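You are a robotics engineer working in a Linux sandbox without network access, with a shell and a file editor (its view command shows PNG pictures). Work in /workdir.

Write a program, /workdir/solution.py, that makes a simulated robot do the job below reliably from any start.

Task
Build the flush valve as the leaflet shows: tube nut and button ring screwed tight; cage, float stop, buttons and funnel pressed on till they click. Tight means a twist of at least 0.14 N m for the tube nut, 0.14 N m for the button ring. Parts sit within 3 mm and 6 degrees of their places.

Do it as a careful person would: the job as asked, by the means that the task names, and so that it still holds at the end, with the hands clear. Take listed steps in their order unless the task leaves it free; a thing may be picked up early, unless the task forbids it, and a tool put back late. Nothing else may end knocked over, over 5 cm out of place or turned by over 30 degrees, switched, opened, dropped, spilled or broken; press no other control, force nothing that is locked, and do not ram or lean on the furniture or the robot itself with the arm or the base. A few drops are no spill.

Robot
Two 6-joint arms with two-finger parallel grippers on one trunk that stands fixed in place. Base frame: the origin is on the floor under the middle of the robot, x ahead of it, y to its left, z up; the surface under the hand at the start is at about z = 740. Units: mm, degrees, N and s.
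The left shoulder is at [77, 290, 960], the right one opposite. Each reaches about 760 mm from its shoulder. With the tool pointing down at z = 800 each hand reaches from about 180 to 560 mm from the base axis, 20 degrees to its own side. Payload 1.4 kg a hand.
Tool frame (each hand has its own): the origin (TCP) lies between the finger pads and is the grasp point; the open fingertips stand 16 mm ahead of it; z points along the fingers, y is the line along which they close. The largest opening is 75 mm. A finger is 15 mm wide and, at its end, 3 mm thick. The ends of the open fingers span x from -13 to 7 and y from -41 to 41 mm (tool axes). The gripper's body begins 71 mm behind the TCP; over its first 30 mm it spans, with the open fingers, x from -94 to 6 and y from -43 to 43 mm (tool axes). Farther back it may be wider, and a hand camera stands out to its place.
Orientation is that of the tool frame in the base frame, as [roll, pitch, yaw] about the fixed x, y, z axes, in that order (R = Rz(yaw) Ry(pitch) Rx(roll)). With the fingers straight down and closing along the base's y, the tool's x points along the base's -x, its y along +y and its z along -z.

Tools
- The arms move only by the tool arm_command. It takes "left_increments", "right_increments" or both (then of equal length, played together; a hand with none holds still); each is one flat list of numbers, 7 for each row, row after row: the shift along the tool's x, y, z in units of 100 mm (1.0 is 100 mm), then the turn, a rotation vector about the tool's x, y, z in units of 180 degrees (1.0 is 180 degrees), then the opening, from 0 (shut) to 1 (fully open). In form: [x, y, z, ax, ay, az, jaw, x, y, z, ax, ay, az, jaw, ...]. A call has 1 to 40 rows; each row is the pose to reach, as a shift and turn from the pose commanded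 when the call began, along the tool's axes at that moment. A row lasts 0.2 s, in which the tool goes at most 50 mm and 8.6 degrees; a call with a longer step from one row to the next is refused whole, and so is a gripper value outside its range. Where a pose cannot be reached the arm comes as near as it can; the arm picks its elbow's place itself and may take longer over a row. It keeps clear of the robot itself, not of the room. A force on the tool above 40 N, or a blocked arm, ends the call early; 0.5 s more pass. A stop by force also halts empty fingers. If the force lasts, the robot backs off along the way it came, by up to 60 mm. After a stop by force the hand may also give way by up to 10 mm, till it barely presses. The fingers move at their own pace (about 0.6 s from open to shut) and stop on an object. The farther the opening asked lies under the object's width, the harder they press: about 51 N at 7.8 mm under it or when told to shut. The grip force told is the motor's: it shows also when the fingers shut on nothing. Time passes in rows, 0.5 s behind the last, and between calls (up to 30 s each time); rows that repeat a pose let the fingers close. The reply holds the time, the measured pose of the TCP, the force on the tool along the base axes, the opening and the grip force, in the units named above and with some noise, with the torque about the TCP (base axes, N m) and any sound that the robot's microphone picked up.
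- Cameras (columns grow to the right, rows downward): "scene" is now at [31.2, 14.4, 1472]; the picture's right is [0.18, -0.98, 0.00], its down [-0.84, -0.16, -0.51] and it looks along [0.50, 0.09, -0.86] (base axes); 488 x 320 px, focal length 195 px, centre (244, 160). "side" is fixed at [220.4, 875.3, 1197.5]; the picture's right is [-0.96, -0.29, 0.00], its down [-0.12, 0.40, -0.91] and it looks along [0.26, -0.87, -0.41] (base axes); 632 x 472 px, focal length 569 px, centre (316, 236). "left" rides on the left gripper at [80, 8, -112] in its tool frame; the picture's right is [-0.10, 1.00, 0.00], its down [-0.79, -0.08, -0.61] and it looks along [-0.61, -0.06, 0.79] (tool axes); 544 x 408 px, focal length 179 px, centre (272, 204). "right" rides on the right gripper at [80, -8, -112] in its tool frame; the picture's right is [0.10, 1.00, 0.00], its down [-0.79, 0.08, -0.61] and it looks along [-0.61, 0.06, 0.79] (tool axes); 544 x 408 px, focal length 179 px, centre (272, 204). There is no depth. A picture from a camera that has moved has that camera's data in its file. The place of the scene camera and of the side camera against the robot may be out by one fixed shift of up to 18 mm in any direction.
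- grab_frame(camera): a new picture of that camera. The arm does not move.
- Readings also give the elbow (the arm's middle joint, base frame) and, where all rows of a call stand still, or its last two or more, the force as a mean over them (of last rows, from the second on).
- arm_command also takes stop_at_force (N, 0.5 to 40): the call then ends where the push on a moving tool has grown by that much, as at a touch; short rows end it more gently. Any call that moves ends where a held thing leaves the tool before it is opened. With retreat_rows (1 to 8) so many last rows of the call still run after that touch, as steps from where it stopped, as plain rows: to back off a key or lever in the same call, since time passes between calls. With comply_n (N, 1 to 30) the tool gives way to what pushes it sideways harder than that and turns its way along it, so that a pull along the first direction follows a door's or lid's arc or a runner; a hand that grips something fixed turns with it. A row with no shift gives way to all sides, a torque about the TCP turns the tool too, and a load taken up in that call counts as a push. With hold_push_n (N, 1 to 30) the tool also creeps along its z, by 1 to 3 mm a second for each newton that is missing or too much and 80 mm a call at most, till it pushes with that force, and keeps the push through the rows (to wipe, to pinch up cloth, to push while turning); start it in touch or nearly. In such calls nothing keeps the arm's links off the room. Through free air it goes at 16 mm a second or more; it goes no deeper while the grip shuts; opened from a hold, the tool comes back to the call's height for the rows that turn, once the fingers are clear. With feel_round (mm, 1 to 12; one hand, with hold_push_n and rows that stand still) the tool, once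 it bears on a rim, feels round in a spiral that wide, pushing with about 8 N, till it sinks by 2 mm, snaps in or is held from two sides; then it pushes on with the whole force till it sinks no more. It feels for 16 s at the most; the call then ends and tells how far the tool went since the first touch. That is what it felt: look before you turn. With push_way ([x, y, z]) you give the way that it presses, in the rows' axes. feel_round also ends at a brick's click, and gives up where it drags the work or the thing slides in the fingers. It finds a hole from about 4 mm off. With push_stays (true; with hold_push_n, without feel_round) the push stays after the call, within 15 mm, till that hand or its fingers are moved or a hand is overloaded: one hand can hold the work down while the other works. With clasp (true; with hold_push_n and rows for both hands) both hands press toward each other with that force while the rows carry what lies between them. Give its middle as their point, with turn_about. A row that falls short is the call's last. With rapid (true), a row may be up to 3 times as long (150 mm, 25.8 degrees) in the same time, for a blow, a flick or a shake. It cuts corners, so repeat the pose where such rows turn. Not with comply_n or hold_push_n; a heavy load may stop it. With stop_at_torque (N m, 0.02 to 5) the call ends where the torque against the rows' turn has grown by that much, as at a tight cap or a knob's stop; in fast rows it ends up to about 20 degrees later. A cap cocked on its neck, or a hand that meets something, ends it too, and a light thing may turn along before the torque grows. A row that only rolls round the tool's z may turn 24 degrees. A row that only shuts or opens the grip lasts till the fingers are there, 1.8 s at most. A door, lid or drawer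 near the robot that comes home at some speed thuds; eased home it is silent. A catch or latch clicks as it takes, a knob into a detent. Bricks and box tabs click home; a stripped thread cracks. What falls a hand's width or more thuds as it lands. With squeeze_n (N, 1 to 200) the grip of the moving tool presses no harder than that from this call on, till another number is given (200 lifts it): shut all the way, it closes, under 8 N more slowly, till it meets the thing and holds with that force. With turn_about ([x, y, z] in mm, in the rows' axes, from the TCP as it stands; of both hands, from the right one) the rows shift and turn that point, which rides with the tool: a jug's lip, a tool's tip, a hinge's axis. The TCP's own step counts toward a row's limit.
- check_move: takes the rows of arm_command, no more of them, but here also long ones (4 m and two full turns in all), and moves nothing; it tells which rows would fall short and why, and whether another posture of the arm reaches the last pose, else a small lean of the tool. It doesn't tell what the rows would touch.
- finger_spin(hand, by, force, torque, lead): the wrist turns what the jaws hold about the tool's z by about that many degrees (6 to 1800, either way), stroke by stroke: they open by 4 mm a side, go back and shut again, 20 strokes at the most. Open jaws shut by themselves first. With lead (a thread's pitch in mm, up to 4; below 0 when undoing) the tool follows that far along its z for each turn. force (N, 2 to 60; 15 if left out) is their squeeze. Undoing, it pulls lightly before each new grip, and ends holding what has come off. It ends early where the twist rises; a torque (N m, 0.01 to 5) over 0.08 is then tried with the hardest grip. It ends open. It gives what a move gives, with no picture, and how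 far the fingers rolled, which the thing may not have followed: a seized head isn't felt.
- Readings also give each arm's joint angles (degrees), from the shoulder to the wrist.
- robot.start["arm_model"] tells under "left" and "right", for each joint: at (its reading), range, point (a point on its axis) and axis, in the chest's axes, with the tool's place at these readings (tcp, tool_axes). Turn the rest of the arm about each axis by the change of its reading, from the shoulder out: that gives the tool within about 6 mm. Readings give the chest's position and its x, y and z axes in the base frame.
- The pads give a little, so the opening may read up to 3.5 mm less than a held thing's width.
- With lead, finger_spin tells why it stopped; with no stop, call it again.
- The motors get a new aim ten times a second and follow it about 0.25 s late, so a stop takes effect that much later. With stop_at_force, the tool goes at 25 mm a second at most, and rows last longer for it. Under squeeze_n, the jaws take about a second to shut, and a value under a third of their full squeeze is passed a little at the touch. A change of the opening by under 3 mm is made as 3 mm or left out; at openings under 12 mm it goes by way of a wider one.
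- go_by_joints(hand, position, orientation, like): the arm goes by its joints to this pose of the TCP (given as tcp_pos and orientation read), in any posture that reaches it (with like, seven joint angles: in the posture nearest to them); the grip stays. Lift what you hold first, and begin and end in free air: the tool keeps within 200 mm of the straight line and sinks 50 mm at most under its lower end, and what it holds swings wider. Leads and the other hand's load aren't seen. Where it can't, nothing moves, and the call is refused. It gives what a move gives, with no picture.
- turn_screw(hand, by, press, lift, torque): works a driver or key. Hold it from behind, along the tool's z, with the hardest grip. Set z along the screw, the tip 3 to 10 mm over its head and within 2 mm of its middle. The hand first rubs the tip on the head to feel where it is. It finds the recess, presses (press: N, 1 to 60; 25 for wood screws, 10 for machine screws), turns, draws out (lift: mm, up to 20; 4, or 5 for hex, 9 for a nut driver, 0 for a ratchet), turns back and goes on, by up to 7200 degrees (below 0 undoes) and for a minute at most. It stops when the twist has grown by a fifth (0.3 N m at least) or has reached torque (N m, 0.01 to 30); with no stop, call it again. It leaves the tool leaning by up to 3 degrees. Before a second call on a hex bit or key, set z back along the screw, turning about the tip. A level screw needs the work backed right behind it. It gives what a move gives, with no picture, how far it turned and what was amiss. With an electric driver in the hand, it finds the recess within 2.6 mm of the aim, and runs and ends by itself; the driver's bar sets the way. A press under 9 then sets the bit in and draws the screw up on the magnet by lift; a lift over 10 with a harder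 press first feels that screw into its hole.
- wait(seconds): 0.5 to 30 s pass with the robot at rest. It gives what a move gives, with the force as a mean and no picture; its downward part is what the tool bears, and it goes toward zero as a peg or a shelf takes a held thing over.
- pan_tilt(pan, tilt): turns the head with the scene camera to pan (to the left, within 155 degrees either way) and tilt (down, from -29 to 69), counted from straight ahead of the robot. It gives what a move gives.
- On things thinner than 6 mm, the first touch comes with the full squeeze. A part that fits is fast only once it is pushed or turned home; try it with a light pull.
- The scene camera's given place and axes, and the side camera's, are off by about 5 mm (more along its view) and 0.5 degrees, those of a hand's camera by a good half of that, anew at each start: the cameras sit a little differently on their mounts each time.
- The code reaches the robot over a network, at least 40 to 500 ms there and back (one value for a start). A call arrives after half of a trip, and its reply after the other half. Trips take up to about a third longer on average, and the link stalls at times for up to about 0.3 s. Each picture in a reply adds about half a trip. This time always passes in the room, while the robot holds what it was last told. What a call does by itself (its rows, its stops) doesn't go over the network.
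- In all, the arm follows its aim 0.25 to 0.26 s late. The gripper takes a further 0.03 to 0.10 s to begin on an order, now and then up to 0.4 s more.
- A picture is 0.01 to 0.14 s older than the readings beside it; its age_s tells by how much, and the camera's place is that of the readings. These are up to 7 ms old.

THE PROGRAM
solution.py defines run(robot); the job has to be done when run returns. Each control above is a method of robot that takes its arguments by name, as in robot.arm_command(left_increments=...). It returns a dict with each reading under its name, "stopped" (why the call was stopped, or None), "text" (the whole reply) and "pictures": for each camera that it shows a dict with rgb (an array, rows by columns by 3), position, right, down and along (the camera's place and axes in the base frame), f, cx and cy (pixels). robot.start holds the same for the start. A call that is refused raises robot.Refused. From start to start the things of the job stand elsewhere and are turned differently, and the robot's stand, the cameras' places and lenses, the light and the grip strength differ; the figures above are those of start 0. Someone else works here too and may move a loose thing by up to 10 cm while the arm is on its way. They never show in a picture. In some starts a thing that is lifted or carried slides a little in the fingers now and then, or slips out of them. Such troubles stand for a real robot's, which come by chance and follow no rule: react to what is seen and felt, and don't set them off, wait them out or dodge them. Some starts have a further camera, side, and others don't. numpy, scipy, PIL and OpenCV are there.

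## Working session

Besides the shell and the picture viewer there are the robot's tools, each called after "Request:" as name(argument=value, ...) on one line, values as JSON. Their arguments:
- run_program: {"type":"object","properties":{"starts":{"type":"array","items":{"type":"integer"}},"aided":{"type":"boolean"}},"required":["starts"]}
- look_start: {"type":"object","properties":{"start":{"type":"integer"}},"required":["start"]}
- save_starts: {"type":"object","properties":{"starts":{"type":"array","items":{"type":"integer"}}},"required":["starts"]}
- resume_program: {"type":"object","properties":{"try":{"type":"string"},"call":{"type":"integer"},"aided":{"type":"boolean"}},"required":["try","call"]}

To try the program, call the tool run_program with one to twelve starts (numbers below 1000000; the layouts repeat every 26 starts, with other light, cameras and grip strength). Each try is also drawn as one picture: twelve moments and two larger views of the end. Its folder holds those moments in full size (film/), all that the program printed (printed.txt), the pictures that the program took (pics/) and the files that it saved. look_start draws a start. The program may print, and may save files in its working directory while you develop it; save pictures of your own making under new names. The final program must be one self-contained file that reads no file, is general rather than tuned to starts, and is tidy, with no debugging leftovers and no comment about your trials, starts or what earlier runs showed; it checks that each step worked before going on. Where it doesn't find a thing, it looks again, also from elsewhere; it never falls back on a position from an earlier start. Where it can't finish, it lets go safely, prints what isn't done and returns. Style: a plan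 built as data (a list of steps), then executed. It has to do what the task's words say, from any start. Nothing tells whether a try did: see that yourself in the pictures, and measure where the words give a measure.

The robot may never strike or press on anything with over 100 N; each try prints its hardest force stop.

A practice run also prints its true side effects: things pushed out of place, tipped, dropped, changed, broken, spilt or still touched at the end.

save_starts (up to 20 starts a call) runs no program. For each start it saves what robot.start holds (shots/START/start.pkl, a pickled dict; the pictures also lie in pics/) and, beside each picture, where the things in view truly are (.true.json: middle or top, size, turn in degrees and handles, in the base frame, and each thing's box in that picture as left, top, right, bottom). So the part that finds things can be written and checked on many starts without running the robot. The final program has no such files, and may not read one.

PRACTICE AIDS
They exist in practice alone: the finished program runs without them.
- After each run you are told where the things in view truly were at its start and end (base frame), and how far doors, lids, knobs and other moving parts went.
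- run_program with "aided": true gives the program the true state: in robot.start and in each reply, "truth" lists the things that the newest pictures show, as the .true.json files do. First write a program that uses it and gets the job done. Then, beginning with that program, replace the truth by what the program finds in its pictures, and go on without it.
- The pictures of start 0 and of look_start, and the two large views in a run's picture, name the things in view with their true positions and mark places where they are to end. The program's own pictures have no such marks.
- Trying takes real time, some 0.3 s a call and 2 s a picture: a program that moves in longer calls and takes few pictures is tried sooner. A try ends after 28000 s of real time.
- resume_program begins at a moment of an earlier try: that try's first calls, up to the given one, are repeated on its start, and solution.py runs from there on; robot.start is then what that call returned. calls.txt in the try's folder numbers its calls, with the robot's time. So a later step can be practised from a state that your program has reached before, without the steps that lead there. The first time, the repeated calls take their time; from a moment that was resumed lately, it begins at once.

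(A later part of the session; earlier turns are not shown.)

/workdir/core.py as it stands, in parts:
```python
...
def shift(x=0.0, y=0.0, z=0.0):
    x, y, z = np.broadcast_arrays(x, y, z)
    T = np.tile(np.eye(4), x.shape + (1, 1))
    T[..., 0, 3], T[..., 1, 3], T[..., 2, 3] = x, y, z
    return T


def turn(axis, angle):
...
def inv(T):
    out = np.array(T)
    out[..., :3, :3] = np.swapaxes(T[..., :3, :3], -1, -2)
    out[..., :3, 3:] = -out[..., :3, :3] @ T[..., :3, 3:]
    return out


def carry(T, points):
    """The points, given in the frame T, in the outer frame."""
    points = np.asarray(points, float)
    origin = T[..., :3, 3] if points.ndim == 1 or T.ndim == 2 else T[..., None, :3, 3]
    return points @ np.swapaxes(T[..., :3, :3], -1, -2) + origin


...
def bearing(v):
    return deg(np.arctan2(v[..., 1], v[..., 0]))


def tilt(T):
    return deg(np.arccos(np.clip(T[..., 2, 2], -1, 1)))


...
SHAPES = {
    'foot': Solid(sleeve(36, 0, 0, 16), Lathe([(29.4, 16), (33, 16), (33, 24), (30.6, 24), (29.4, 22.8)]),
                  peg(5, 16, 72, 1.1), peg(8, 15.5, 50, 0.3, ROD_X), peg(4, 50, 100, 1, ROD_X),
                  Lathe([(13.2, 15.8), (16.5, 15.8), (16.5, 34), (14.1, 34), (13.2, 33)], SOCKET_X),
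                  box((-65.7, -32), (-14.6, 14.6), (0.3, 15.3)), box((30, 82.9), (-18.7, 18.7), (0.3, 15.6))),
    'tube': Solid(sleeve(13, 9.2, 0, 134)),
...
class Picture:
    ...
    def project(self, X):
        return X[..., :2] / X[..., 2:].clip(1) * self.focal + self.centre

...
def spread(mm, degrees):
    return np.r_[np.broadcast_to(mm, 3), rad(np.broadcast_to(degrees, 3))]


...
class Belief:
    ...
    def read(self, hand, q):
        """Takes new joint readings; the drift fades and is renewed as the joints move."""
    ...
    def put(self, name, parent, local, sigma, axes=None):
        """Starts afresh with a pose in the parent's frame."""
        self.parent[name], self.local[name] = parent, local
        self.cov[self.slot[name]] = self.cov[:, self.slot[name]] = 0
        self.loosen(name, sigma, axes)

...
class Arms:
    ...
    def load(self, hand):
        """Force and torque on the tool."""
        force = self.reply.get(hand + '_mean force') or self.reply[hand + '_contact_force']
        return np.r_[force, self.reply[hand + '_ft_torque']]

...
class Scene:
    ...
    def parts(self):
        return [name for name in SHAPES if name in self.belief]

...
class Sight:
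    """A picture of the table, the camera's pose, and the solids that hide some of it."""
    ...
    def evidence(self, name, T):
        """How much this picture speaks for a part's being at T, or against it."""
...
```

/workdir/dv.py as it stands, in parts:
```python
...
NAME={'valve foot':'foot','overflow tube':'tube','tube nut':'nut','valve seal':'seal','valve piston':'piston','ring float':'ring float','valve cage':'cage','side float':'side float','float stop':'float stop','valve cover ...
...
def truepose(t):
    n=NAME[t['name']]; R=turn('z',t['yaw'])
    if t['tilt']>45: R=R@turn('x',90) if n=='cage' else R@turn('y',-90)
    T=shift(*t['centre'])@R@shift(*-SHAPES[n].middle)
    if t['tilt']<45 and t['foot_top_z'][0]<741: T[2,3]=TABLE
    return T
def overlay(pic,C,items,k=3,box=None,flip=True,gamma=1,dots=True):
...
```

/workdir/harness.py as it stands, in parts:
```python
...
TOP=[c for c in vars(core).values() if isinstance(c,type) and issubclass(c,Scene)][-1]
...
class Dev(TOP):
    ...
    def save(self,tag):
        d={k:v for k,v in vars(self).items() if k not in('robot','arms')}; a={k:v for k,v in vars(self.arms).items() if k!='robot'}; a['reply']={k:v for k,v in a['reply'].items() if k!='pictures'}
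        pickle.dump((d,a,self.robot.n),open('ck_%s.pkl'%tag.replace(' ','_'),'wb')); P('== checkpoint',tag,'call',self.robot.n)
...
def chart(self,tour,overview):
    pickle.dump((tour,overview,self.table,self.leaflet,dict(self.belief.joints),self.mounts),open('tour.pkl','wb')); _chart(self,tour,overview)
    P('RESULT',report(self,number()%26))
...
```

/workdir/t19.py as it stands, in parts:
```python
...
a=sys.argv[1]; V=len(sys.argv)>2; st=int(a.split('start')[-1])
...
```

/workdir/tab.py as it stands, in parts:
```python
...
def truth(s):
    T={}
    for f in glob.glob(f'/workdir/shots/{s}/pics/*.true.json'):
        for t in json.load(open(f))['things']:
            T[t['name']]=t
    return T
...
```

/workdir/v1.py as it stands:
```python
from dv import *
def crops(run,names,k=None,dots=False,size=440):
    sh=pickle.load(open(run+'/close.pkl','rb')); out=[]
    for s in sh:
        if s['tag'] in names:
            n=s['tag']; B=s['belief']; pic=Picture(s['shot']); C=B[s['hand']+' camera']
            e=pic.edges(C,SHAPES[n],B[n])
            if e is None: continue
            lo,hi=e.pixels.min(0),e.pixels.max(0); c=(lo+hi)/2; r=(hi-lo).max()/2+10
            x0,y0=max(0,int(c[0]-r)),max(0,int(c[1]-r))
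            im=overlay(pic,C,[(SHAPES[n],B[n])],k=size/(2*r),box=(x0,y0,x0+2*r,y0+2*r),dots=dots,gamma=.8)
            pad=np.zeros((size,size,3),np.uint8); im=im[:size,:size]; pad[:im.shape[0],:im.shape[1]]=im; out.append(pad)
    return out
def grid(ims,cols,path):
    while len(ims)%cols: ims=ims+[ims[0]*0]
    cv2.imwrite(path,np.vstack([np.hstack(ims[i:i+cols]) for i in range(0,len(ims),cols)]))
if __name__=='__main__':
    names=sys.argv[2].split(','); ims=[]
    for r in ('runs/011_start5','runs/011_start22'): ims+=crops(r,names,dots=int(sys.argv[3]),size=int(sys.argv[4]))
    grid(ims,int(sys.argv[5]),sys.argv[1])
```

```bash
cd /workdir && sed -n '1,/def lose/p' src/h_find.py
```

```text
# ---------------------------------------------------------------- finding things

TABLE_HALF = np.array([357, 710.0])
TABLE_TOP = Solid(box((-357, 357), (-710, 710), (-1, 0)))
WALLS = Solid(box((365, 600), (-1000, 1000), (0, 900)), box((-600, 600), (-1100, -810), (0, 900)))
LEAFLET = Solid(Block([(x + t, y, z) for x, z in ((0, 0), (138, 263)) for y in (-210, 210) for t in (0, 4)]))
LEAFLET_ROOM = Solid(Block([(x, y, z) for x, z in ((-6, 0), (136, 272), (155, 272), (200, 0)) for y in (-222, 222)]))
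UNSEEN = Solid(box((150, 900), (-800, 800), (-200, 6)))       # lifted to the height of the parts not yet found
LOOKOUTS = ((290, 470, 30, 5), (450, 420, 0, 25), (300, 280, -10, 0),       # x, y, heading and lean of the left hand
            (470, 250, -25, 25), (440, 60, -10, 25), (300, 60, -30, 0))
SPOTS = np.mgrid[200:761:70, -630:631:70, TABLE:TABLE + 1].reshape(3, -1).T
CHANCE, SURE = 0.38, 1.2       # the score that a wrong pose may get; the evidence that settles where a part is


def overhead(picture):
    """The picture as a camera in the same place would take it if it looked straight down, at 4 mm a pixel."""
    eye = picture.stated[:3, 3]
    v, u = np.mgrid[:330, :560]
    ground = np.dstack([1400.0 - 4 * v, 1120.0 - 4 * u, 0 * u + TABLE])
    return Picture(dict(rgb=picture.sample(picture.rgb, picture.project(carry(inv(picture.stated), ground))),
                        f=(eye[2] - TABLE) / 4, cx=(1122 - eye[1]) / 4, cy=(1402 - eye[0]) / 4, position=eye,
                        right=[0, -1, 0], down=[-1, 0, 0], along=[0, 0, -1]))


def locate(picture, camera, solid, colour, guesses, reach, screens=()):
    """Slides each guessed pose over the table by up to reach pixels; returns pairs of score and pose, best first."""
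    found = []
    for T in guesses:
        edges = picture.edges(camera, solid, T, screens)
        if edges:
            (score, offset), = peaks(picture.scores(edges, colour, reach), 1)
            middle = carry(T, edges.points.mean(0))
            moved = picture.on_level(camera, picture.project(carry(inv(camera), middle)) + offset, middle[2])
            found.append((score * min(1, 0.3 + edges.seen), shift(*moved - middle) @ T))
    return sorted(found, key=lambda pair: -pair[0])


def find_furniture(picture):
    """The poses of the table and of the leaflet on it, and the worse of their scores."""
    top = overhead(picture)

    def best(solid, colour, guesses, reach, yaws):
        score, T = locate(top, top.stated, solid, colour, guesses, reach)[0]
        for _ in range(2):
            score, T = locate(top, top.stated, solid, colour, T @ turn('z', yaws), 8)[0]
        return score, T

    guesses = shift(600, 0, TABLE) @ turn('z', np.arange(-60, 61, 2))
    score, table = best(TABLE_TOP, 'wood', guesses, 65, np.arange(-1, 1.1, 0.5))
    guesses = [table @ shift(x, y) @ turn('z', yaw)
               for x in (0, 150) for y in range(-450, 451, 150) for yaw in (-8, -3, 3, 8)]
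    second, leaflet = best(LEAFLET, 'white', guesses, 35, np.arange(-4, 4.1))
    return table, leaflet, min(score, second)


def bare(picture, camera, screens):
    """Where in the picture the screens leave the nearer part of the table in sight."""
    width, height = picture.extent
    P = picture.on_level(camera, np.mgrid[1.5:width:4, 1.5:height:4].T, TABLE)
    points, eye = P.reshape(-1, 3), camera[:3, 3]
    free = norm(points - eye, axis=1) < 650
    for solid, T in screens:
        free[free] = ~solid.hides(carry(inv(T), points[free]), carry(inv(T), eye))
    return cv2.erode(np.kron(free.reshape(P.shape[:2]), np.ones((4, 4))).astype(np.uint8), np.ones((5, 5))) > 0


def patches(mask):
    """The pixels of each patch in a mask."""
    count, labels, stats, _ = cv2.connectedComponentsWithStats(
        cv2.morphologyEx(mask.astype(np.uint8), cv2.MORPH_CLOSE, np.ones((3, 3))))
    return [np.argwhere(labels == k)[:, ::-1] for k in range(1, count) if 15 < stats[k, cv2.CC_STAT_AREA] < 25000]


def sightings(picture, camera, name, patch, screens):
    """The poses, for each way of resting, in which a part may explain a patch of its colour."""
    solid = SHAPES[name]

    def silhouette(T):
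        return cv2.convexHull(picture.project(carry(inv(camera) @ T, solid.extremes)).astype(np.float32))

    def slide(T, yaws, reach):
        middle = shift(*carry(T, solid.middle))
        guesses = [S for S in middle @ turn('z', yaws) @ inv(middle) @ T
                   if 0.12 < area / cv2.contourArea(silhouette(S)) < 3]
        return locate(picture, camera, solid, COLOUR[name], guesses, reach, screens)

    area = cv2.contourArea(cv2.convexHull(patch.astype(np.int32)))
    for rest in (R for R in rests(name) if name not in REVERSIBLE or tilt(R) < 170):
        spot = picture.on_level(camera, patch.mean(0), carry(rest, solid.middle)[2])
        reach = int(0.7 * solid.radius * picture.focal / norm(spot - camera[:3, 3])) + 4
        turned = name in KEYED or lying(rest)
        found = slide(shift(*spot[:2]) @ rest, np.arange(0, 360, 15) if turned else [0], reach)[:2]
        if turned and found:
            found += slide(found[0][1], [180], reach)
            found = [pair for _, T in found for pair in slide(T, np.arange(-8, 9, 4), 3 + reach // 8)[:1]]
        yield from (T for score, T in found if score > CHANCE)


@dataclass
class Sight:
    """A picture of the table, the camera's pose, and the solids that hide some of it."""
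    picture: Picture
    camera: np.ndarray
    screens: list

    def evidence(self, name, T):
        """How much this picture speaks for a part's being at T, or against it."""
        edges = self.picture.edges(self.camera, SHAPES[name], T, self.screens)
        if not edges:
            return 0.0
        score = self.picture.scores(edges, COLOUR[name], 3).max() * (1 if tilt(T) < 20 else 0.92)
        return (score - CHANCE) * edges.seen ** 2 * min(300 / norm((T - self.camera)[:3, 3]), 1.6)


@dataclass
class Lead:
    """A pose that a part may have, and the evidence for it."""
    name: str
    pose: np.ndarray
    weight: float = 0.0

    def weigh(self, sights):
        for sight in sights:
            if self.weight > -0.6:
                self.weight += sight.evidence(self.name, self.pose)
        return self


def alike(name, A, B):
    """Whether two poses of a part may be two sightings of the same."""
    axis, middle = 0 if name in KEYED else 2, SHAPES[name].middle
    agree = A[:3, axis] @ B[:3, axis]
    return norm(carry(A, middle) - carry(B, middle)) < 45 and (abs(agree) if name in REVERSIBLE else agree) > 0.8


def overlap(name, T, other, S):
    return clearance(SHAPES[name], T[None], [(SHAPES[other], S)])[0] < 0 or (
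        norm(carry(T, SHAPES[name].middle)[:2] - carry(S, SHAPES[other].middle)[:2]) < 25)


class Finder(Scene):
    """Finds the parts, and notices when one is no longer where it was."""

    def __init__(self, robot):
        super().__init__(robot)
        self.trust = dict.fromkeys(SHAPES, 0.0)     # how much speaks for each part's being where it is believed to be
        self.album, self.leads = [], []             # the pictures of the present search, and what they suggest
        self.covered = np.zeros(len(SPOTS))         # how well each spot on the table has been searched
        self.unproven = set()                       # knobs that may rest the other way round than believed
        self.viewpoint = np.zeros(3)

    def bottom(self, name):
        """The lowest of the parts that are put together with this one."""
        while self.belief.parent[name] in SHAPES:
            name = self.belief.parent[name]
        return name

    def family(self, name):
        return [other for other in self.parts() if self.bottom(other) == self.bottom(name)]

    def loose(self, name):
        return name not in self.belief or self.family(name) == [name] and not self.root(name)

    def unsure(self):
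        return [name for name in SHAPES if self.trust[name] < SURE and self.loose(name)]

    def lose(self, name):
```

```bash
cd /workdir && cat ov.py | head -40; ls t*.py | wc -l; grep -l "tour.pkl" *.py; ls runs/*/tour.pkl | wc -l; sed -n '60,200p' src/d_picture.py
```

```text
"""ov.py run calls [dots] [size] [radius px] [focus]: crops of looks with the belief drawn in"""
from harness import *
from v1 import grid
def crop(run,n,dots=1,size=400,rad_=None,focus=None):
    d=pickle.load(open('/workdir/runs/%s/ov/%04d.pkl'%(run,n),'rb')); B=d['after']; pic=Picture(d['shot']); C=B[d['hand']+' camera']; f=focus or d['focus']
    items=[(SHAPES[k],B[k]) for k in SHAPES if k in B]
    if f in B and rad_!=0:
        X=carry(inv(C)@B[f],SHAPES[f].middle); c=pic.project(X); r=rad_ or max(30,1.4*SHAPES[f].radius*pic.focal/X[2])
    else: c=np.array([272,204]); r=272
    x0,y0=[int(np.clip(c[i]-r,0,max(0,pic.extent[i]-2*r))) for i in (0,1)]
    im=overlay(pic,C,items,k=size/(2*r),box=(x0,y0,x0+2*r,y0+2*r),dots=dots,gamma=.8)
    pad=np.zeros((size,size,3),np.uint8); im=im[:size,:size]; pad[:im.shape[0],:im.shape[1]]=im
    cv2.putText(pad,'%d%s'%(n,d['hand'][0]),(4,18),0,.6,(0,255,255),2); return pad
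if __name__=='__main__':
    a=sys.argv; ims=[crop(a[1],int(n),*[int(v) for v in a[3:6]],*a[6:]) for n in a[2].split(',')]
    size=ims[0].shape[0]; grid(ims,min(len(ims),1600//size),'/workdir/v/a.png')
55
harness.py
t19.py
41

    @cached_property
    def smooth(self):
        return cv2.GaussianBlur(self.rgb, (0, 0), 0.7)

    @cached_property
    def grain(self):
        """The direction of the edge at each pixel as a doubled angle, of length 1 where the edge is clear."""
        gx, gy = (cv2.Sobel(self.smooth, -1, *order, scale=1 / 8) for order in ((1, 0), (0, 1)))
        xx, yy, xy = (cv2.transform(a * b, np.ones((1, 3))) for a, b in ((gx, gx), (gy, gy), (gx, gy)))
        return np.dstack([xx - yy, 2 * xy]) / (xx + yy + 25)[..., None]

    @cached_property
    def hsv(self):
        """Hue, saturation and value, with the colour cast taken out by the look of the table."""
        h, s, v = cv2.split(cv2.cvtColor(self.smooth[::4, ::4] / 255, cv2.COLOR_RGB2HSV))
        x, y, _ = self.on_level(self.stated, np.mgrid[:self.extent[0]:4, :self.extent[1]:4].T, TABLE).transpose(2, 0, 1)
        wood = ((abs(h - 40) < 25) & (s > 0.14) & (s < 0.65) & (v > 0.22) & (v < 0.97)
                & (abs(x - 450) < 180) & (abs(y) < 600))
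        table = np.median(self.smooth[::4, ::4][wood], axis=0) if wood.mean() > 0.01 else 170 * WOOD
        return cv2.split(cv2.cvtColor(self.smooth * np.float32(WOOD / table), cv2.COLOR_RGB2HSV))

    @cached_property
    def oddness(self):
        """How unlike the table round it each pixel is, from 0 to 1."""
        small = self.smooth[::4, ::4].astype(np.uint8)
        around = cv2.resize(cv2.medianBlur(small, 13), tuple(self.extent)).astype(np.float32)
        ratio = cv2.log((self.smooth + 10) / (around + 10))
        hue = cv2.magnitude(ratio[..., 0] - ratio[..., 1], ratio[..., 2] - ratio[..., 1])
        light = ratio[..., 1] - cv2.GaussianBlur(ratio[..., 1], (0, 0), 3)
        return np.maximum(ramp(hue, 0.05, 0.14), ramp(abs(light), 0.06, 0.2))

    def tint(self, colour):
        """How well each pixel fits a colour, from 0 to 1."""
        if colour not in self.tints:
            h, s, v = self.hsv
            if colour in HUES:
                hue, width, vivid = HUES[colour]
                fit = ramp(abs(wrap(h - hue)), width + 3, width - 3) * ramp(s, vivid - 0.06, vivid + 0.06)
                fit *= ramp(v, 0.1, 0.2)
            elif colour in ('black', 'dark'):
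                fit = ramp(v, 0.45, 0.25) if colour == 'black' else ramp(v, 0.8, 0.55)
            elif colour == 'white':
                fit = ramp(s, 0.32, 0.2) * ramp(v, 0.45, 0.7)
            elif colour == 'grey':
                fit = np.maximum(ramp(s, 0.3, 0.18), (abs(h - 215) < 40) & (s < 0.45)) * ramp(v, 0.12, 0.22)
            elif colour == 'wood':
                fit = ramp(abs(h - 36), 18, 12) * ramp(s, 0.24, 0.34) * ramp(s, 0.68, 0.6)
            else:
                fit = self.oddness * (1 - cv2.dilate(np.max([self.tint(hue) for hue in HUES], axis=0), np.ones((3, 3))))
            self.tints[colour] = fit.astype(np.float32)
        return self.tints[colour]

    def edges(self, camera, solid, T, screens=()):
        """The edges of a solid at T that neither it nor the screens (solids with poses) hide."""
        M, eye = inv(camera) @ T, carry(inv(T), camera[:3, 3])
        points, tangents, outward, length, outline = solid.edges(eye)
        X = carry(M, points)
        pixels = self.project(X)
        lifted = points + 0.1 * outward + unit(eye - points)
        free = ~solid.hides(lifted, eye)
        keep = free & (X[:, 2] > 20) & self.inside(pixels)
        along, out = (100 * (self.project(X + 0.01 * v @ M[:3, :3].T) - pixels) for v in (tangents, outward))
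        normals = unit(along)[:, ::-1] * [1, -1]
        normals *= np.where((normals * out).sum(1) < 0, -1, 1)[:, None]
        beside = 2.5 * X[:, 2:] / self.focal * normals @ M[:2, :3]
        probes = (lifted + 2 * unit(eye - points))[:, None] + np.stack([beside, -beside], 1)
        for screen, S in screens:
            if keep.any():
                hidden = screen.hides(carry(inv(S) @ T, probes[keep].reshape(-1, 3)), carry(inv(S), camera[:3, 3]))
                keep[keep] = ~hidden.reshape(-1, 2).any(1)
        if keep.sum() < 10:
            return None
        return Edges(points[keep], pixels[keep], normals[keep], (length * norm(along, axis=1))[keep], outline[keep],
                     length[keep].sum() / length[free].sum())

    def scores(self, edges, colour, reach):
        """How well the edges and the colour within them fit at each shift of up to reach pixels."""
        low, high = np.floor(edges.pixels.min(0)).astype(int) - 4, np.ceil(edges.pixels.max(0)).astype(int) + 5
        width, height = high - low
        (nx, ny), weight = edges.normals.T, edges.weight / edges.weight.sum()
        rim = weight * edges.outline / max(weight @ edges.outline, 1e-6) * 0.6

        def splat(pixels, values):
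            corner, image = np.floor(pixels).astype(int), 0
            for step in ((0, 0), (0, 1), (1, 0), (1, 1)):
                x, y = (corner + step - low).T
                image += np.bincount(y * width + x, values * (1 - abs(pixels - corner - step)).prod(1), width * height)
            return image.reshape(height, width)

        def window(image):
            return cv2.warpAffine(image, np.float32([[1, 0, reach - low[0]], [0, 1, reach - low[1]]]),
                                  (width + 2 * reach, height + 2 * reach), flags=cv2.INTER_NEAREST)

        kernel = np.dstack([splat(edges.pixels, weight * (nx * nx - ny * ny)),
                            splat(edges.pixels, weight * 2 * nx * ny),
                            splat(edges.pixels - 1.3 * edges.normals, rim)
                            - splat(edges.pixels + 2 * edges.normals, rim)])
        return cv2.matchTemplate(np.dstack([window(self.grain), window(self.tint(colour))]),
                                 kernel.astype(np.float32), cv2.TM_CCORR)

    def match(self, edges, spread):
        """For each edge point, how far out the likeliest step in colour lies, and how strong it is."""
        reach = np.ceil(min(2.5 * np.max(spread), 9)) + 1
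        steps = np.arange(-reach, reach + 0.1, 0.5)
        line = edges.pixels[:, None] + edges.normals[:, None] * steps[:, None]
        aside = (edges.normals[:, ::-1] * [1, -1])[:, None]
        values = sum(self.sample(self.rgb, line + k * aside, cv2.INTER_CUBIC) for k in (-0.8, 0, 0.8)) / 3
        slope, steps = norm(values[:, 2:] - values[:, :-2], axis=2), steps[2:-2]
        before, here, after = slope[:, :-2], slope[:, 1:-1], slope[:, 2:]
        merit = ((here >= before) & (here > after) & (here > 5)) * np.sqrt(here)
        merit = merit * np.exp(-0.5 * (steps / np.reshape(spread, (-1, 1))) ** 2)
        best = np.arange(len(merit)), merit.argmax(1)
        a, b, c = before[best], here[best], after[best]
        found = merit[best] > 0
        return found * (steps[best[1]] + 0.25 * (a - c) / np.minimum(a - 2 * b + c, -1e-6)), found * b

    def gain(self, M, points, normals):
        """Pixels along the normals for each small move of the solid, which stands at M before the camera."""
        X = carry(M, points)
        g = np.c_[normals, -(normals * X[:, :2]).sum(1) / X[:, 2]] * self.focal / X[:, 2:] @ M[:3, :3]
        return np.c_[g, np.cross(points, g)]

    def agreement(self, edges, colour):
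        """The share of the edges that the picture bears out; less if the colour is wrong, more for faint chrome."""
        offset, strength = self.match(edges, 1.0)
        (nx, ny), grain = edges.normals.T, self.sample(self.grain, edges.pixels)
        aligned = grain[:, 0] * (nx * nx - ny * ny) + grain[:, 1] * 2 * nx * ny > 0.5 * norm(grain, axis=1)
        hit = (strength > 0) * aligned * ramp(abs(offset), 1.3, 0.5)
        tinted = np.average(self.sample(self.tint(colour), edges.pixels - 1.3 * edges.normals),
                            weights=edges.length * (edges.outline + 1e-3))
        trust = (ramp(tinted, -0.1, 0.25) if colour in VIVID
                 else min(1, 0.6 + tinted) * (1.2 if colour == 'chrome' else 1))
        return np.average(hit, weights=edges.weight) * trust
```

```bash
cd /workdir && cat t19.py; grep "RESULT" runs/*/log.txt | grep -v "WRONG \[\] missing \[\]" | cut -c1-200; python3 - <<'E'
from harness import *
from v1 import grid
tour,ov,table,leaf,j,m=pickle.load(open('runs/037_start111/tour.pkl','rb'))
ims=[np.ascontiguousarray(cv2.resize(p.rgb.astype(np.uint8)[::-1,::-1],(400,300))) for h,p,q in tour]
grid(ims,4,'/workdir/v/a.png')
E
```

```text
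"""offline chart: t19.py RUN|START [v]"""
from harness import *
import harness
a=sys.argv[1]; V=len(sys.argv)>2; st=int(a.split('start')[-1])
class R: start=pickle.load(open('shots/%d/start.pkl'%(st if st<40 else st%26),'rb'))
S=TOP(R); B=S.belief
if os.path.exists('runs/%s/tour.pkl'%a):
    tour,head,S.table,S.leaflet,now,S.mounts=pickle.load(open('runs/%s/tour.pkl'%a,'rb'))
    for h,m in S.mounts.items(): B.put(h+' camera',h,m,spread([2,2,5],.3),m); B.read(h,now[h])
else:
    sh=pickle.load(open(glob.glob('runs/00[89]_start%d/shots.pkl'%st)[0],'rb'))
    head=Picture([x for x in sh if x['cam']=='scene'][0]); S.table,S.leaflet,sc=find_furniture(head); tour=[]
    for x in sh:
        if x['cam']!='scene' and x.get('tag')=='survey': S.arms.take({**x['read'],'text':''}); tour.append((x['cam'],Picture(x),S.arms.joints(x['cam'])))
    for h in SIDE: B.read(h,joints_for(h,PARK[h]))
tr={NAME[n]:t for n,t in tab.truth(st%26).items() if n in NAME}
def err(n):
    T=B[n]; TT=truepose(tr[n]); k=0 if n in KEYED else 2; a=TT[:3,k]@T[:3,k]
    return norm(carry(T,SHAPES[n].middle)[:2]-tr[n]['centre'][:2]),deg(np.arccos(np.clip(abs(a) if n in REVERSIBLE else a,-1,1)))
d=S.discover
def disc(p,h,names):
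    t=time.process_time(); d(p,h,names)
    if V: print(h[0],'%.0fs'%(time.process_time()-t),len(S.leads),' '.join('%s%s:%.1f%s'%(n[:2],n[-2:],S.trust[n],('' if err(n)[0]<40 and err(n)[1]<30 else '!%d/%d'%err(n))) for n in names if n in B))
S.discover=disc
t0=time.process_time(); S.chart(tour,head)
print(a,'cpu %.0f'%(time.process_time()-t0),'unsure',[(n,round(float(S.trust[n]),1)) for n in S.unsure()],report(S,st%26))
import resource; print('rss',resource.getrusage(0).ru_maxrss//1024)
runs/021_start0/log.txt: 176.1 RESULT WRONG [('cage', 0, 178)] missing [] yaw 1.5 err 0.4 leaflet  84
runs/021_start17/log.txt: 328.7 RESULT WRONG [('small button', 1, 171)] missing [] yaw 0.7 err 0.5 leaflet  calls 32 122
runs/021_start23/log.txt: 169.5 RESULT WRONG [('small button', 1, 176)] missing [] yaw 1.8 err 0.5 leaflet  calls 36 74
runs/021_start5/log.txt:    S.survey(); n=S.robot.n; S.search(); P('RESULT',report(S,number()%26),'calls',n,S.robot.n)
runs/021_start9/log.txt: 121.2 RESULT WRONG [('large button', 7, 0), ('small button', 0, 19)] missing [] yaw -3.6 err 1.3 leaflet  calls 31 42
runs/021_start9/log.txt: 207.8 RESULT WRONG [('small button', 0, 162)] missing [] yaw -2.9 err 0.7 leaflet  91
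runs/023_start22/log.txt:  44.2 RESULT WRONG [('small button', 0, 178)] missing [] yaw 0.2 err 0.5 leaflet 
runs/023_start25/log.txt:  49.6 RESULT WRONG [('button ring', 9, 0), ('small button', 0, 178)] missing [] yaw 0.7 err 1.1 leaflet 
runs/029_start52/log.txt:  42.2 RESULT WRONG [('small button', 2, 16)] missing [] yaw 1.1 err 0.6 leaflet 
runs/029_start53/log.txt:  53.1 RESULT WRONG [('small button', 0, 178)] missing [] yaw 0.3 err 0.5 leaflet [-14.   2.]
runs/029_start55/log.txt:  41.2 RESULT WRONG [('small button', 1, 179)] missing [] yaw 0.3 err 0.5 leaflet 
runs/029_start57/log.txt:  52.0 RESULT WRONG [('small button', 0, 175)] missing [] yaw -0.3 err 0.6 leaflet 
runs/029_start58/log.txt:  49.0 RESULT WRONG [('small button', 1, 177)] missing [] yaw -0.7 err 0.5 leaflet [-10.  13.]
runs/030_start63/log.txt:  42.9 RESULT WRONG [('small button', 0, 176)] missing [] yaw -0.6 err 0.4 leaflet 
runs/030_start67/log.txt:  51.9 RESULT WRONG [('small button', 1, 178)] missing [] yaw -0.3 err 0.4 leaflet 
runs/030_start68/log.txt:  45.5 RESULT WRONG [('small button', 1, 179)] missing [] yaw 0.1 err 0.5 leaflet 
runs/030_start69/log.txt:  44.9 RESULT WRONG [('large button', 391, 0), ('small button', 1, 172)] missing [] yaw 0.5 err 28.4 leaflet 
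runs/032_start56/log.txt:  44.9 RESULT WRONG [('small button', 1, 169)] missing [] yaw 1.1 err 0.5 leaflet 
runs/032_start70/log.txt:  41.7 RESULT WRONG [('small button', 3, 179)] missing [] yaw 3.4 err 1.5 leaflet 
runs/032_start72/log.txt:  49.7 RESULT WRONG [('small button', 1, 30)] missing [] yaw 0.0 err 0.5 leaflet 
runs/032_start73/log.txt:  42.7 RESULT WRONG [('small button', 1, 179)] missing [] yaw 1.3 err 0.5 leaflet 
runs/032_start75/log.txt:  50.9 RESULT WRONG [('foot', 5, 13), ('small button', 1, 179)] missing [] yaw 0.2 err 0.8 leaflet 
runs/033_start66/log.txt:  45.8 RESULT WRONG [('small button', 1, 176)] missing [] yaw -0.4 err 0.6 leaflet 
runs/033_start71/log.txt:  46.2 RESULT WRONG [('small button', 2, 20)] missing [] yaw -0.8 err 0.6 leaflet 
runs/033_start74/log.txt:  38.9 RESULT WRONG [('small button', 1, 164)] missing [] yaw 0.0 err 0.6 leaflet 
runs/033_start76/log.txt:  44.7 RESULT WRONG [('small button', 0, 174)] missing [] yaw -0.6 err 0.4 leaflet [-17.   3.]
runs/037_start111/log.txt:  41.2 RESULT WRONG [('tube', 238, 89), ('small button', 260, 90)] missing [] yaw -0.1 err 36.2 leaflet 
runs/037_start115/log.txt:  39.1 RESULT WRONG [('small button', 1, 173)] missing [] yaw -0.6 err 0.7 leaflet 
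```

View /workdir/v/a.png

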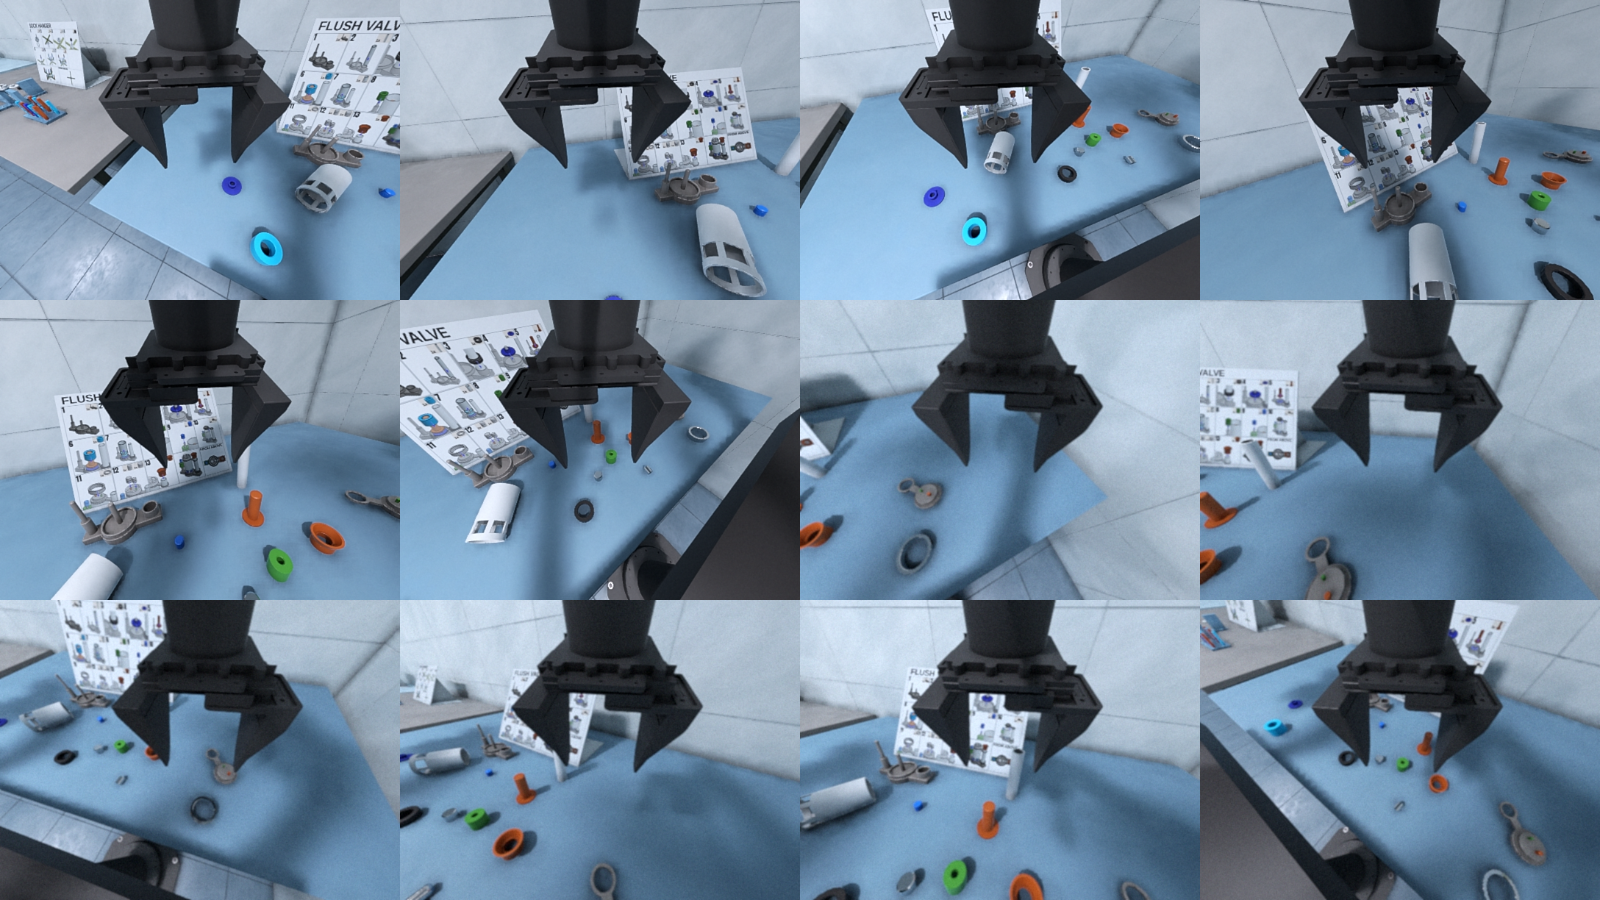

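```bash
cd /workdir && cat > t53.py <<'E'
"""t53.py RUN [names]: offline chart; lists rival leads with per-picture evidence; crops to v/a.png"""
from harness import *
from v1 import grid
a=sys.argv[1]; names=sys.argv[2].split(','); st=int(a.split('start')[-1])
class R: start=pickle.load(open('shots/%d/start.pkl'%(st%26),'rb'))
S=TOP(R); B=S.belief
tour,head,S.table,S.leaflet,now,S.mounts=pickle.load(open('runs/%s/tour.pkl'%a,'rb'))
for h,m in S.mounts.items(): B.put(h+' camera',h,m,spread([2,2,5],.3),m); B.read(h,now[h])
S.chart(tour,head)
tr={NAME[n]:t for n,t in tab.truth(st%26).items() if n in NAME}
A=np.array([carry(B[n],SHAPES[n].middle)[:2] for n in S.parts()]); Q=np.array([tr[n]['centre'][:2] for n in S.parts()])
M=cv2.estimateAffinePartial2D(Q,A,method=cv2.LMEDS)[0]; W=shift(*M[:,2])@turn('z',bearing(M[:,0]))
ims=[]
for n in names:
    for tag,T in (('chosen',B[n]),('true',W@truepose(tr[n]))):
        ev=[]
        for s in S.album[::-1]:
            sc=[x for x in s.screens if x[0] is not SHAPES[n]]
            ev.append(Sight(s.picture,s.camera,sc).evidence(n,T))
        print(n,tag,carry(T,SHAPES[n].middle).round(),'%.0f'%tilt(T),np.round(ev,2),'%.2f'%sum(ev))
        for k in np.argsort(-np.abs(ev))[:4]:
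            s=S.album[::-1][k]; X=carry(inv(s.camera)@T,SHAPES[n].middle); c=s.picture.project(X); r=int(max(20,1.3*SHAPES[n].radius*s.picture.focal/X[2]))
            x0,y0=[int(np.clip(c[i]-r,0,s.picture.extent[i]-2*r)) for i in (0,1)]
            im=overlay(s.picture,s.camera,[(SHAPES[n],T)],k=130/r,box=(x0,y0,x0+2*r,y0+2*r),dots=1,gamma=.8); pad=np.zeros((260,260,3),np.uint8); im=im[:260,:260]; pad[:im.shape[0],:im.shape[1]]=im; ims.append(pad)
grid(ims,4,'/workdir/v/a.png')
E
python3 t53.py 037_start111 "tube,small button"
```

```text
Traceback (most recent call last):
  File "/workdir/t53.py", line 6, in <module>
    S=TOP(R); B=S.belief
  File "/workdir/core.py", line 2193, in __init__
    self.mishaps = Trouble, robot.Refused, LookupError, ValueError      # the last two: a search that comes up empty
                            ^^^^^^^^^^^^^
AttributeError: type object 'R' has no attribute 'Refused'
```

View /workdir/v/a.png

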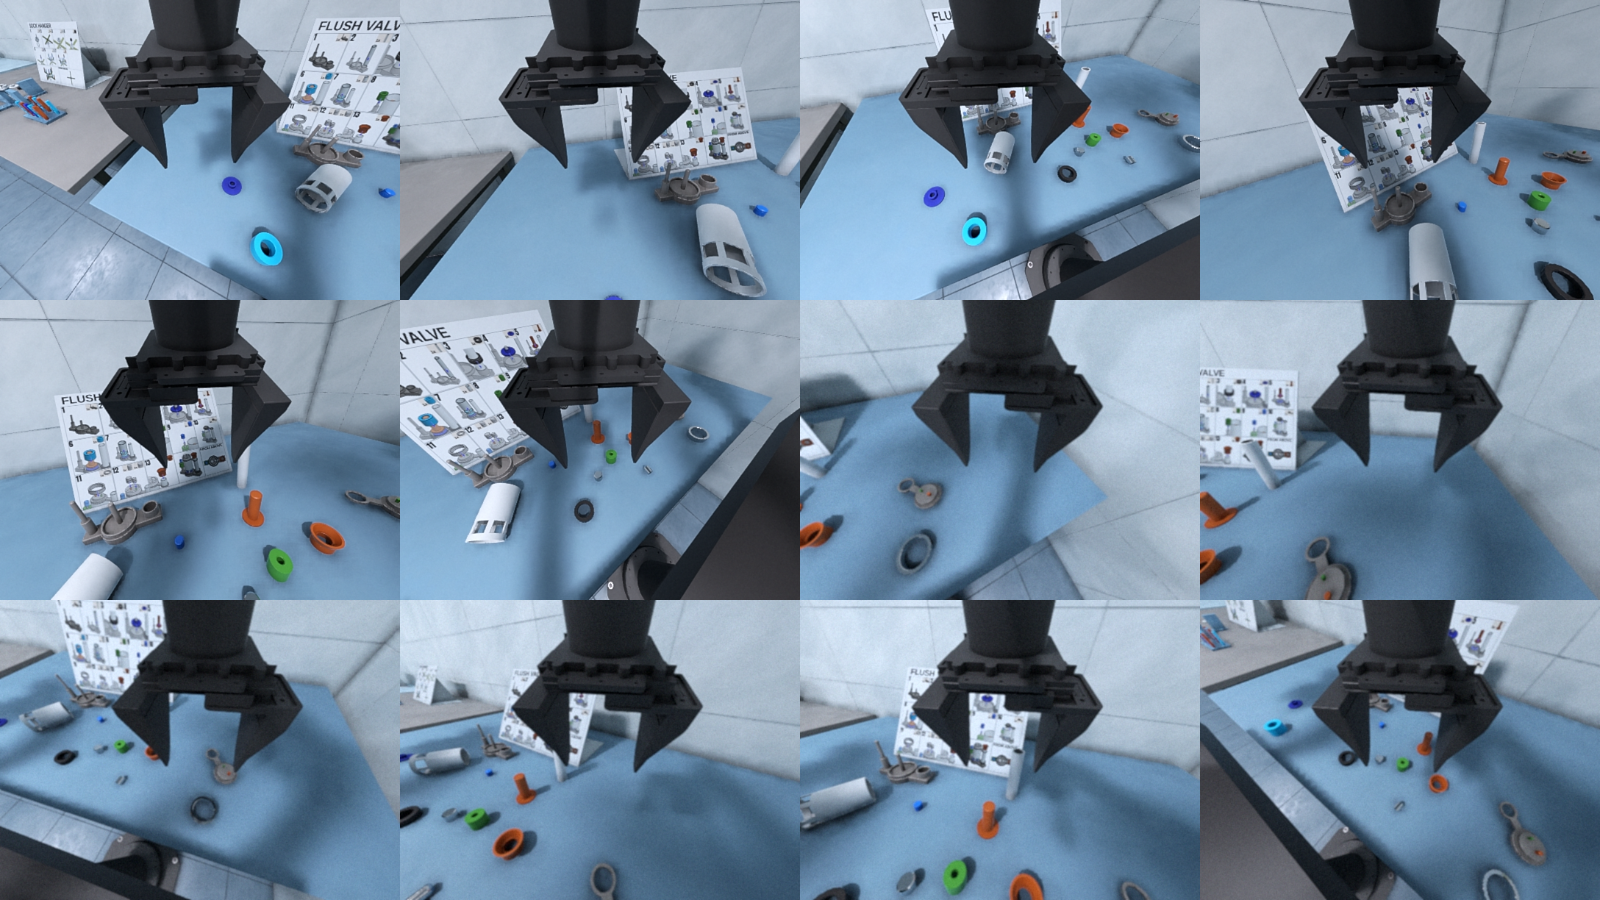

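```bash
cd /workdir && sed -i "s/^class R: start=/class R: Refused=KeyError; start=/" t53.py t19.py && python3 t53.py 037_start111 "tube,small button" && python3 -c "
from PIL import Image
Image.open('v/a.png').resize((800,800)).save('v/a.png')"
```

```text
tube chosen [624. 154. 753.] 90 [0.08 0.05 0.   0.01 0.24 0.08 0.   0.07 0.03 0.07 0.1  0.  ] 0.73
tube true [559. -77. 807.] 0 [0.   0.03 0.04 0.33 0.2  0.   0.02 0.11 0.   0.04 0.35 0.  ] 1.12
small button chosen [555. -73. 749.] 0 [0.   0.12 0.   0.21 0.28 0.   0.14 0.01 0.   0.17 0.36 0.  ] 1.29
small button true [294. -78. 747.] 90 [0.   0.   0.25 0.   0.   0.27 0.   0.   0.18 0.11 0.   0.1 ] 0.91
```

```bash
cd /workdir
for r in 116 117; do grep -B7 "was blocked" runs/037_start$r/log.txt | grep -v PRINT | grep "travel\|#\|park" | cut -c1-150 | awk '{$1=$1};1' | tail -14; echo; done; grep -c "was blocked" runs/03[0-3]*/log.txt runs/029*/log.txt | grep -v ":0"
```

```text
1538.5 look l #940 foot:52 riat:83 cage:70 siat:97 flop:81 smon:20 cpu 0.3
1538.5 look l #940 foot:52 riat:84 cage:70 siat:97 flop:83 smon:20 cpu 0.2
1538.5 > park right
1538.5 > travel right T(200,-450,1000;yaw 160 tilt 180)
1543.2 #941 arm r rows 12 167.4 -462.2 1000.3 F 1 1 -1 M -0.08 0.01 -0.05 jaw 26.7 0.1
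1543.2 > travel right T(507,-437,857;yaw -90 tilt 166)
1545.4 #942 arm r rows 17 235.6 -490.3 986.3 F 0 -1 -0 M 0.01 0.04 -0.01 jaw 26.7 0.0 stopped in row 7 (right hand): the arm was blocked; the com
1742.1 look l #1055 coer:0 cpu 0.0
1742.1 look l #1055 coer:0 cpu 0.0
1742.1 > park left
1742.1 > travel left T(200,450,1000;yaw -160 tilt 180)
1747.9 #1056 arm l rows 21 230.5 430.2 999.8 F 0 -0 0 M 0.02 0.00 0.04 jaw 30.0 0.1
1747.9 > travel right T(391,-494,857;yaw 105 tilt 166)
1749.8 #1057 arm r rows 10 191.7 -474.1 981.0 F -0 0 0 M 0.01 0.01 0.02 jaw 26.7 0.1 stopped in row 4 (right hand): the arm was blocked; the comm

1050.0 > travel left T(360,547,840;yaw -150 tilt 140)
1054.3 #651 arm l rows 16 364.4 546.4 841.0 F 2 1 -2 M -0.03 0.02 0.04 jaw 26.8 0.2
1054.3 look l #652 riat:9 cage:68 cpu 0.2
1054.3 look l #652 riat:9 cage:68 cpu 0.2
1054.3 > travel right T(116,-518,800;yaw 45 tilt 179)
1060.9 #653 arm r rows 27 246.7 -539.4 970.0 F -0 1 -1 M 0.02 0.02 -0.02 jaw 23.9 0.0 stopped in row 19 (right hand): the arm was blocked; the co
1176.4 > travel left T(560,323,843;yaw 75 tilt 179)
1179.5 #725 arm l rows 7 561.5 315.4 840.1 F 0 -1 0 M 0.01 0.00 -0.03 jaw 26.8 0.1
1179.5 look l #727 tube:70 pion:66 riat:0 cage:68 flop:79 laon:78 cpu 0.2
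1179.5 look l #727 tube:70 pion:67 riat:0 cage:67 flop:79 laon:78 cpu 0.2
1179.5 > travel right T(505,-522,838;yaw 75 tilt 179)
1183.1 #728 arm r rows 10 509.6 -506.0 836.4 F 0 -1 -0 M 0.01 -0.01 0.01 jaw 23.9 0.1 stopped in row 10 (right hand): the arm was blocked; the co

runs/030_start65/log.txt:10
runs/030_start68/log.txt:1
runs/032_start73/log.txt:1
runs/032_start90/log.txt:1
runs/029_start57/log.txt:1
```

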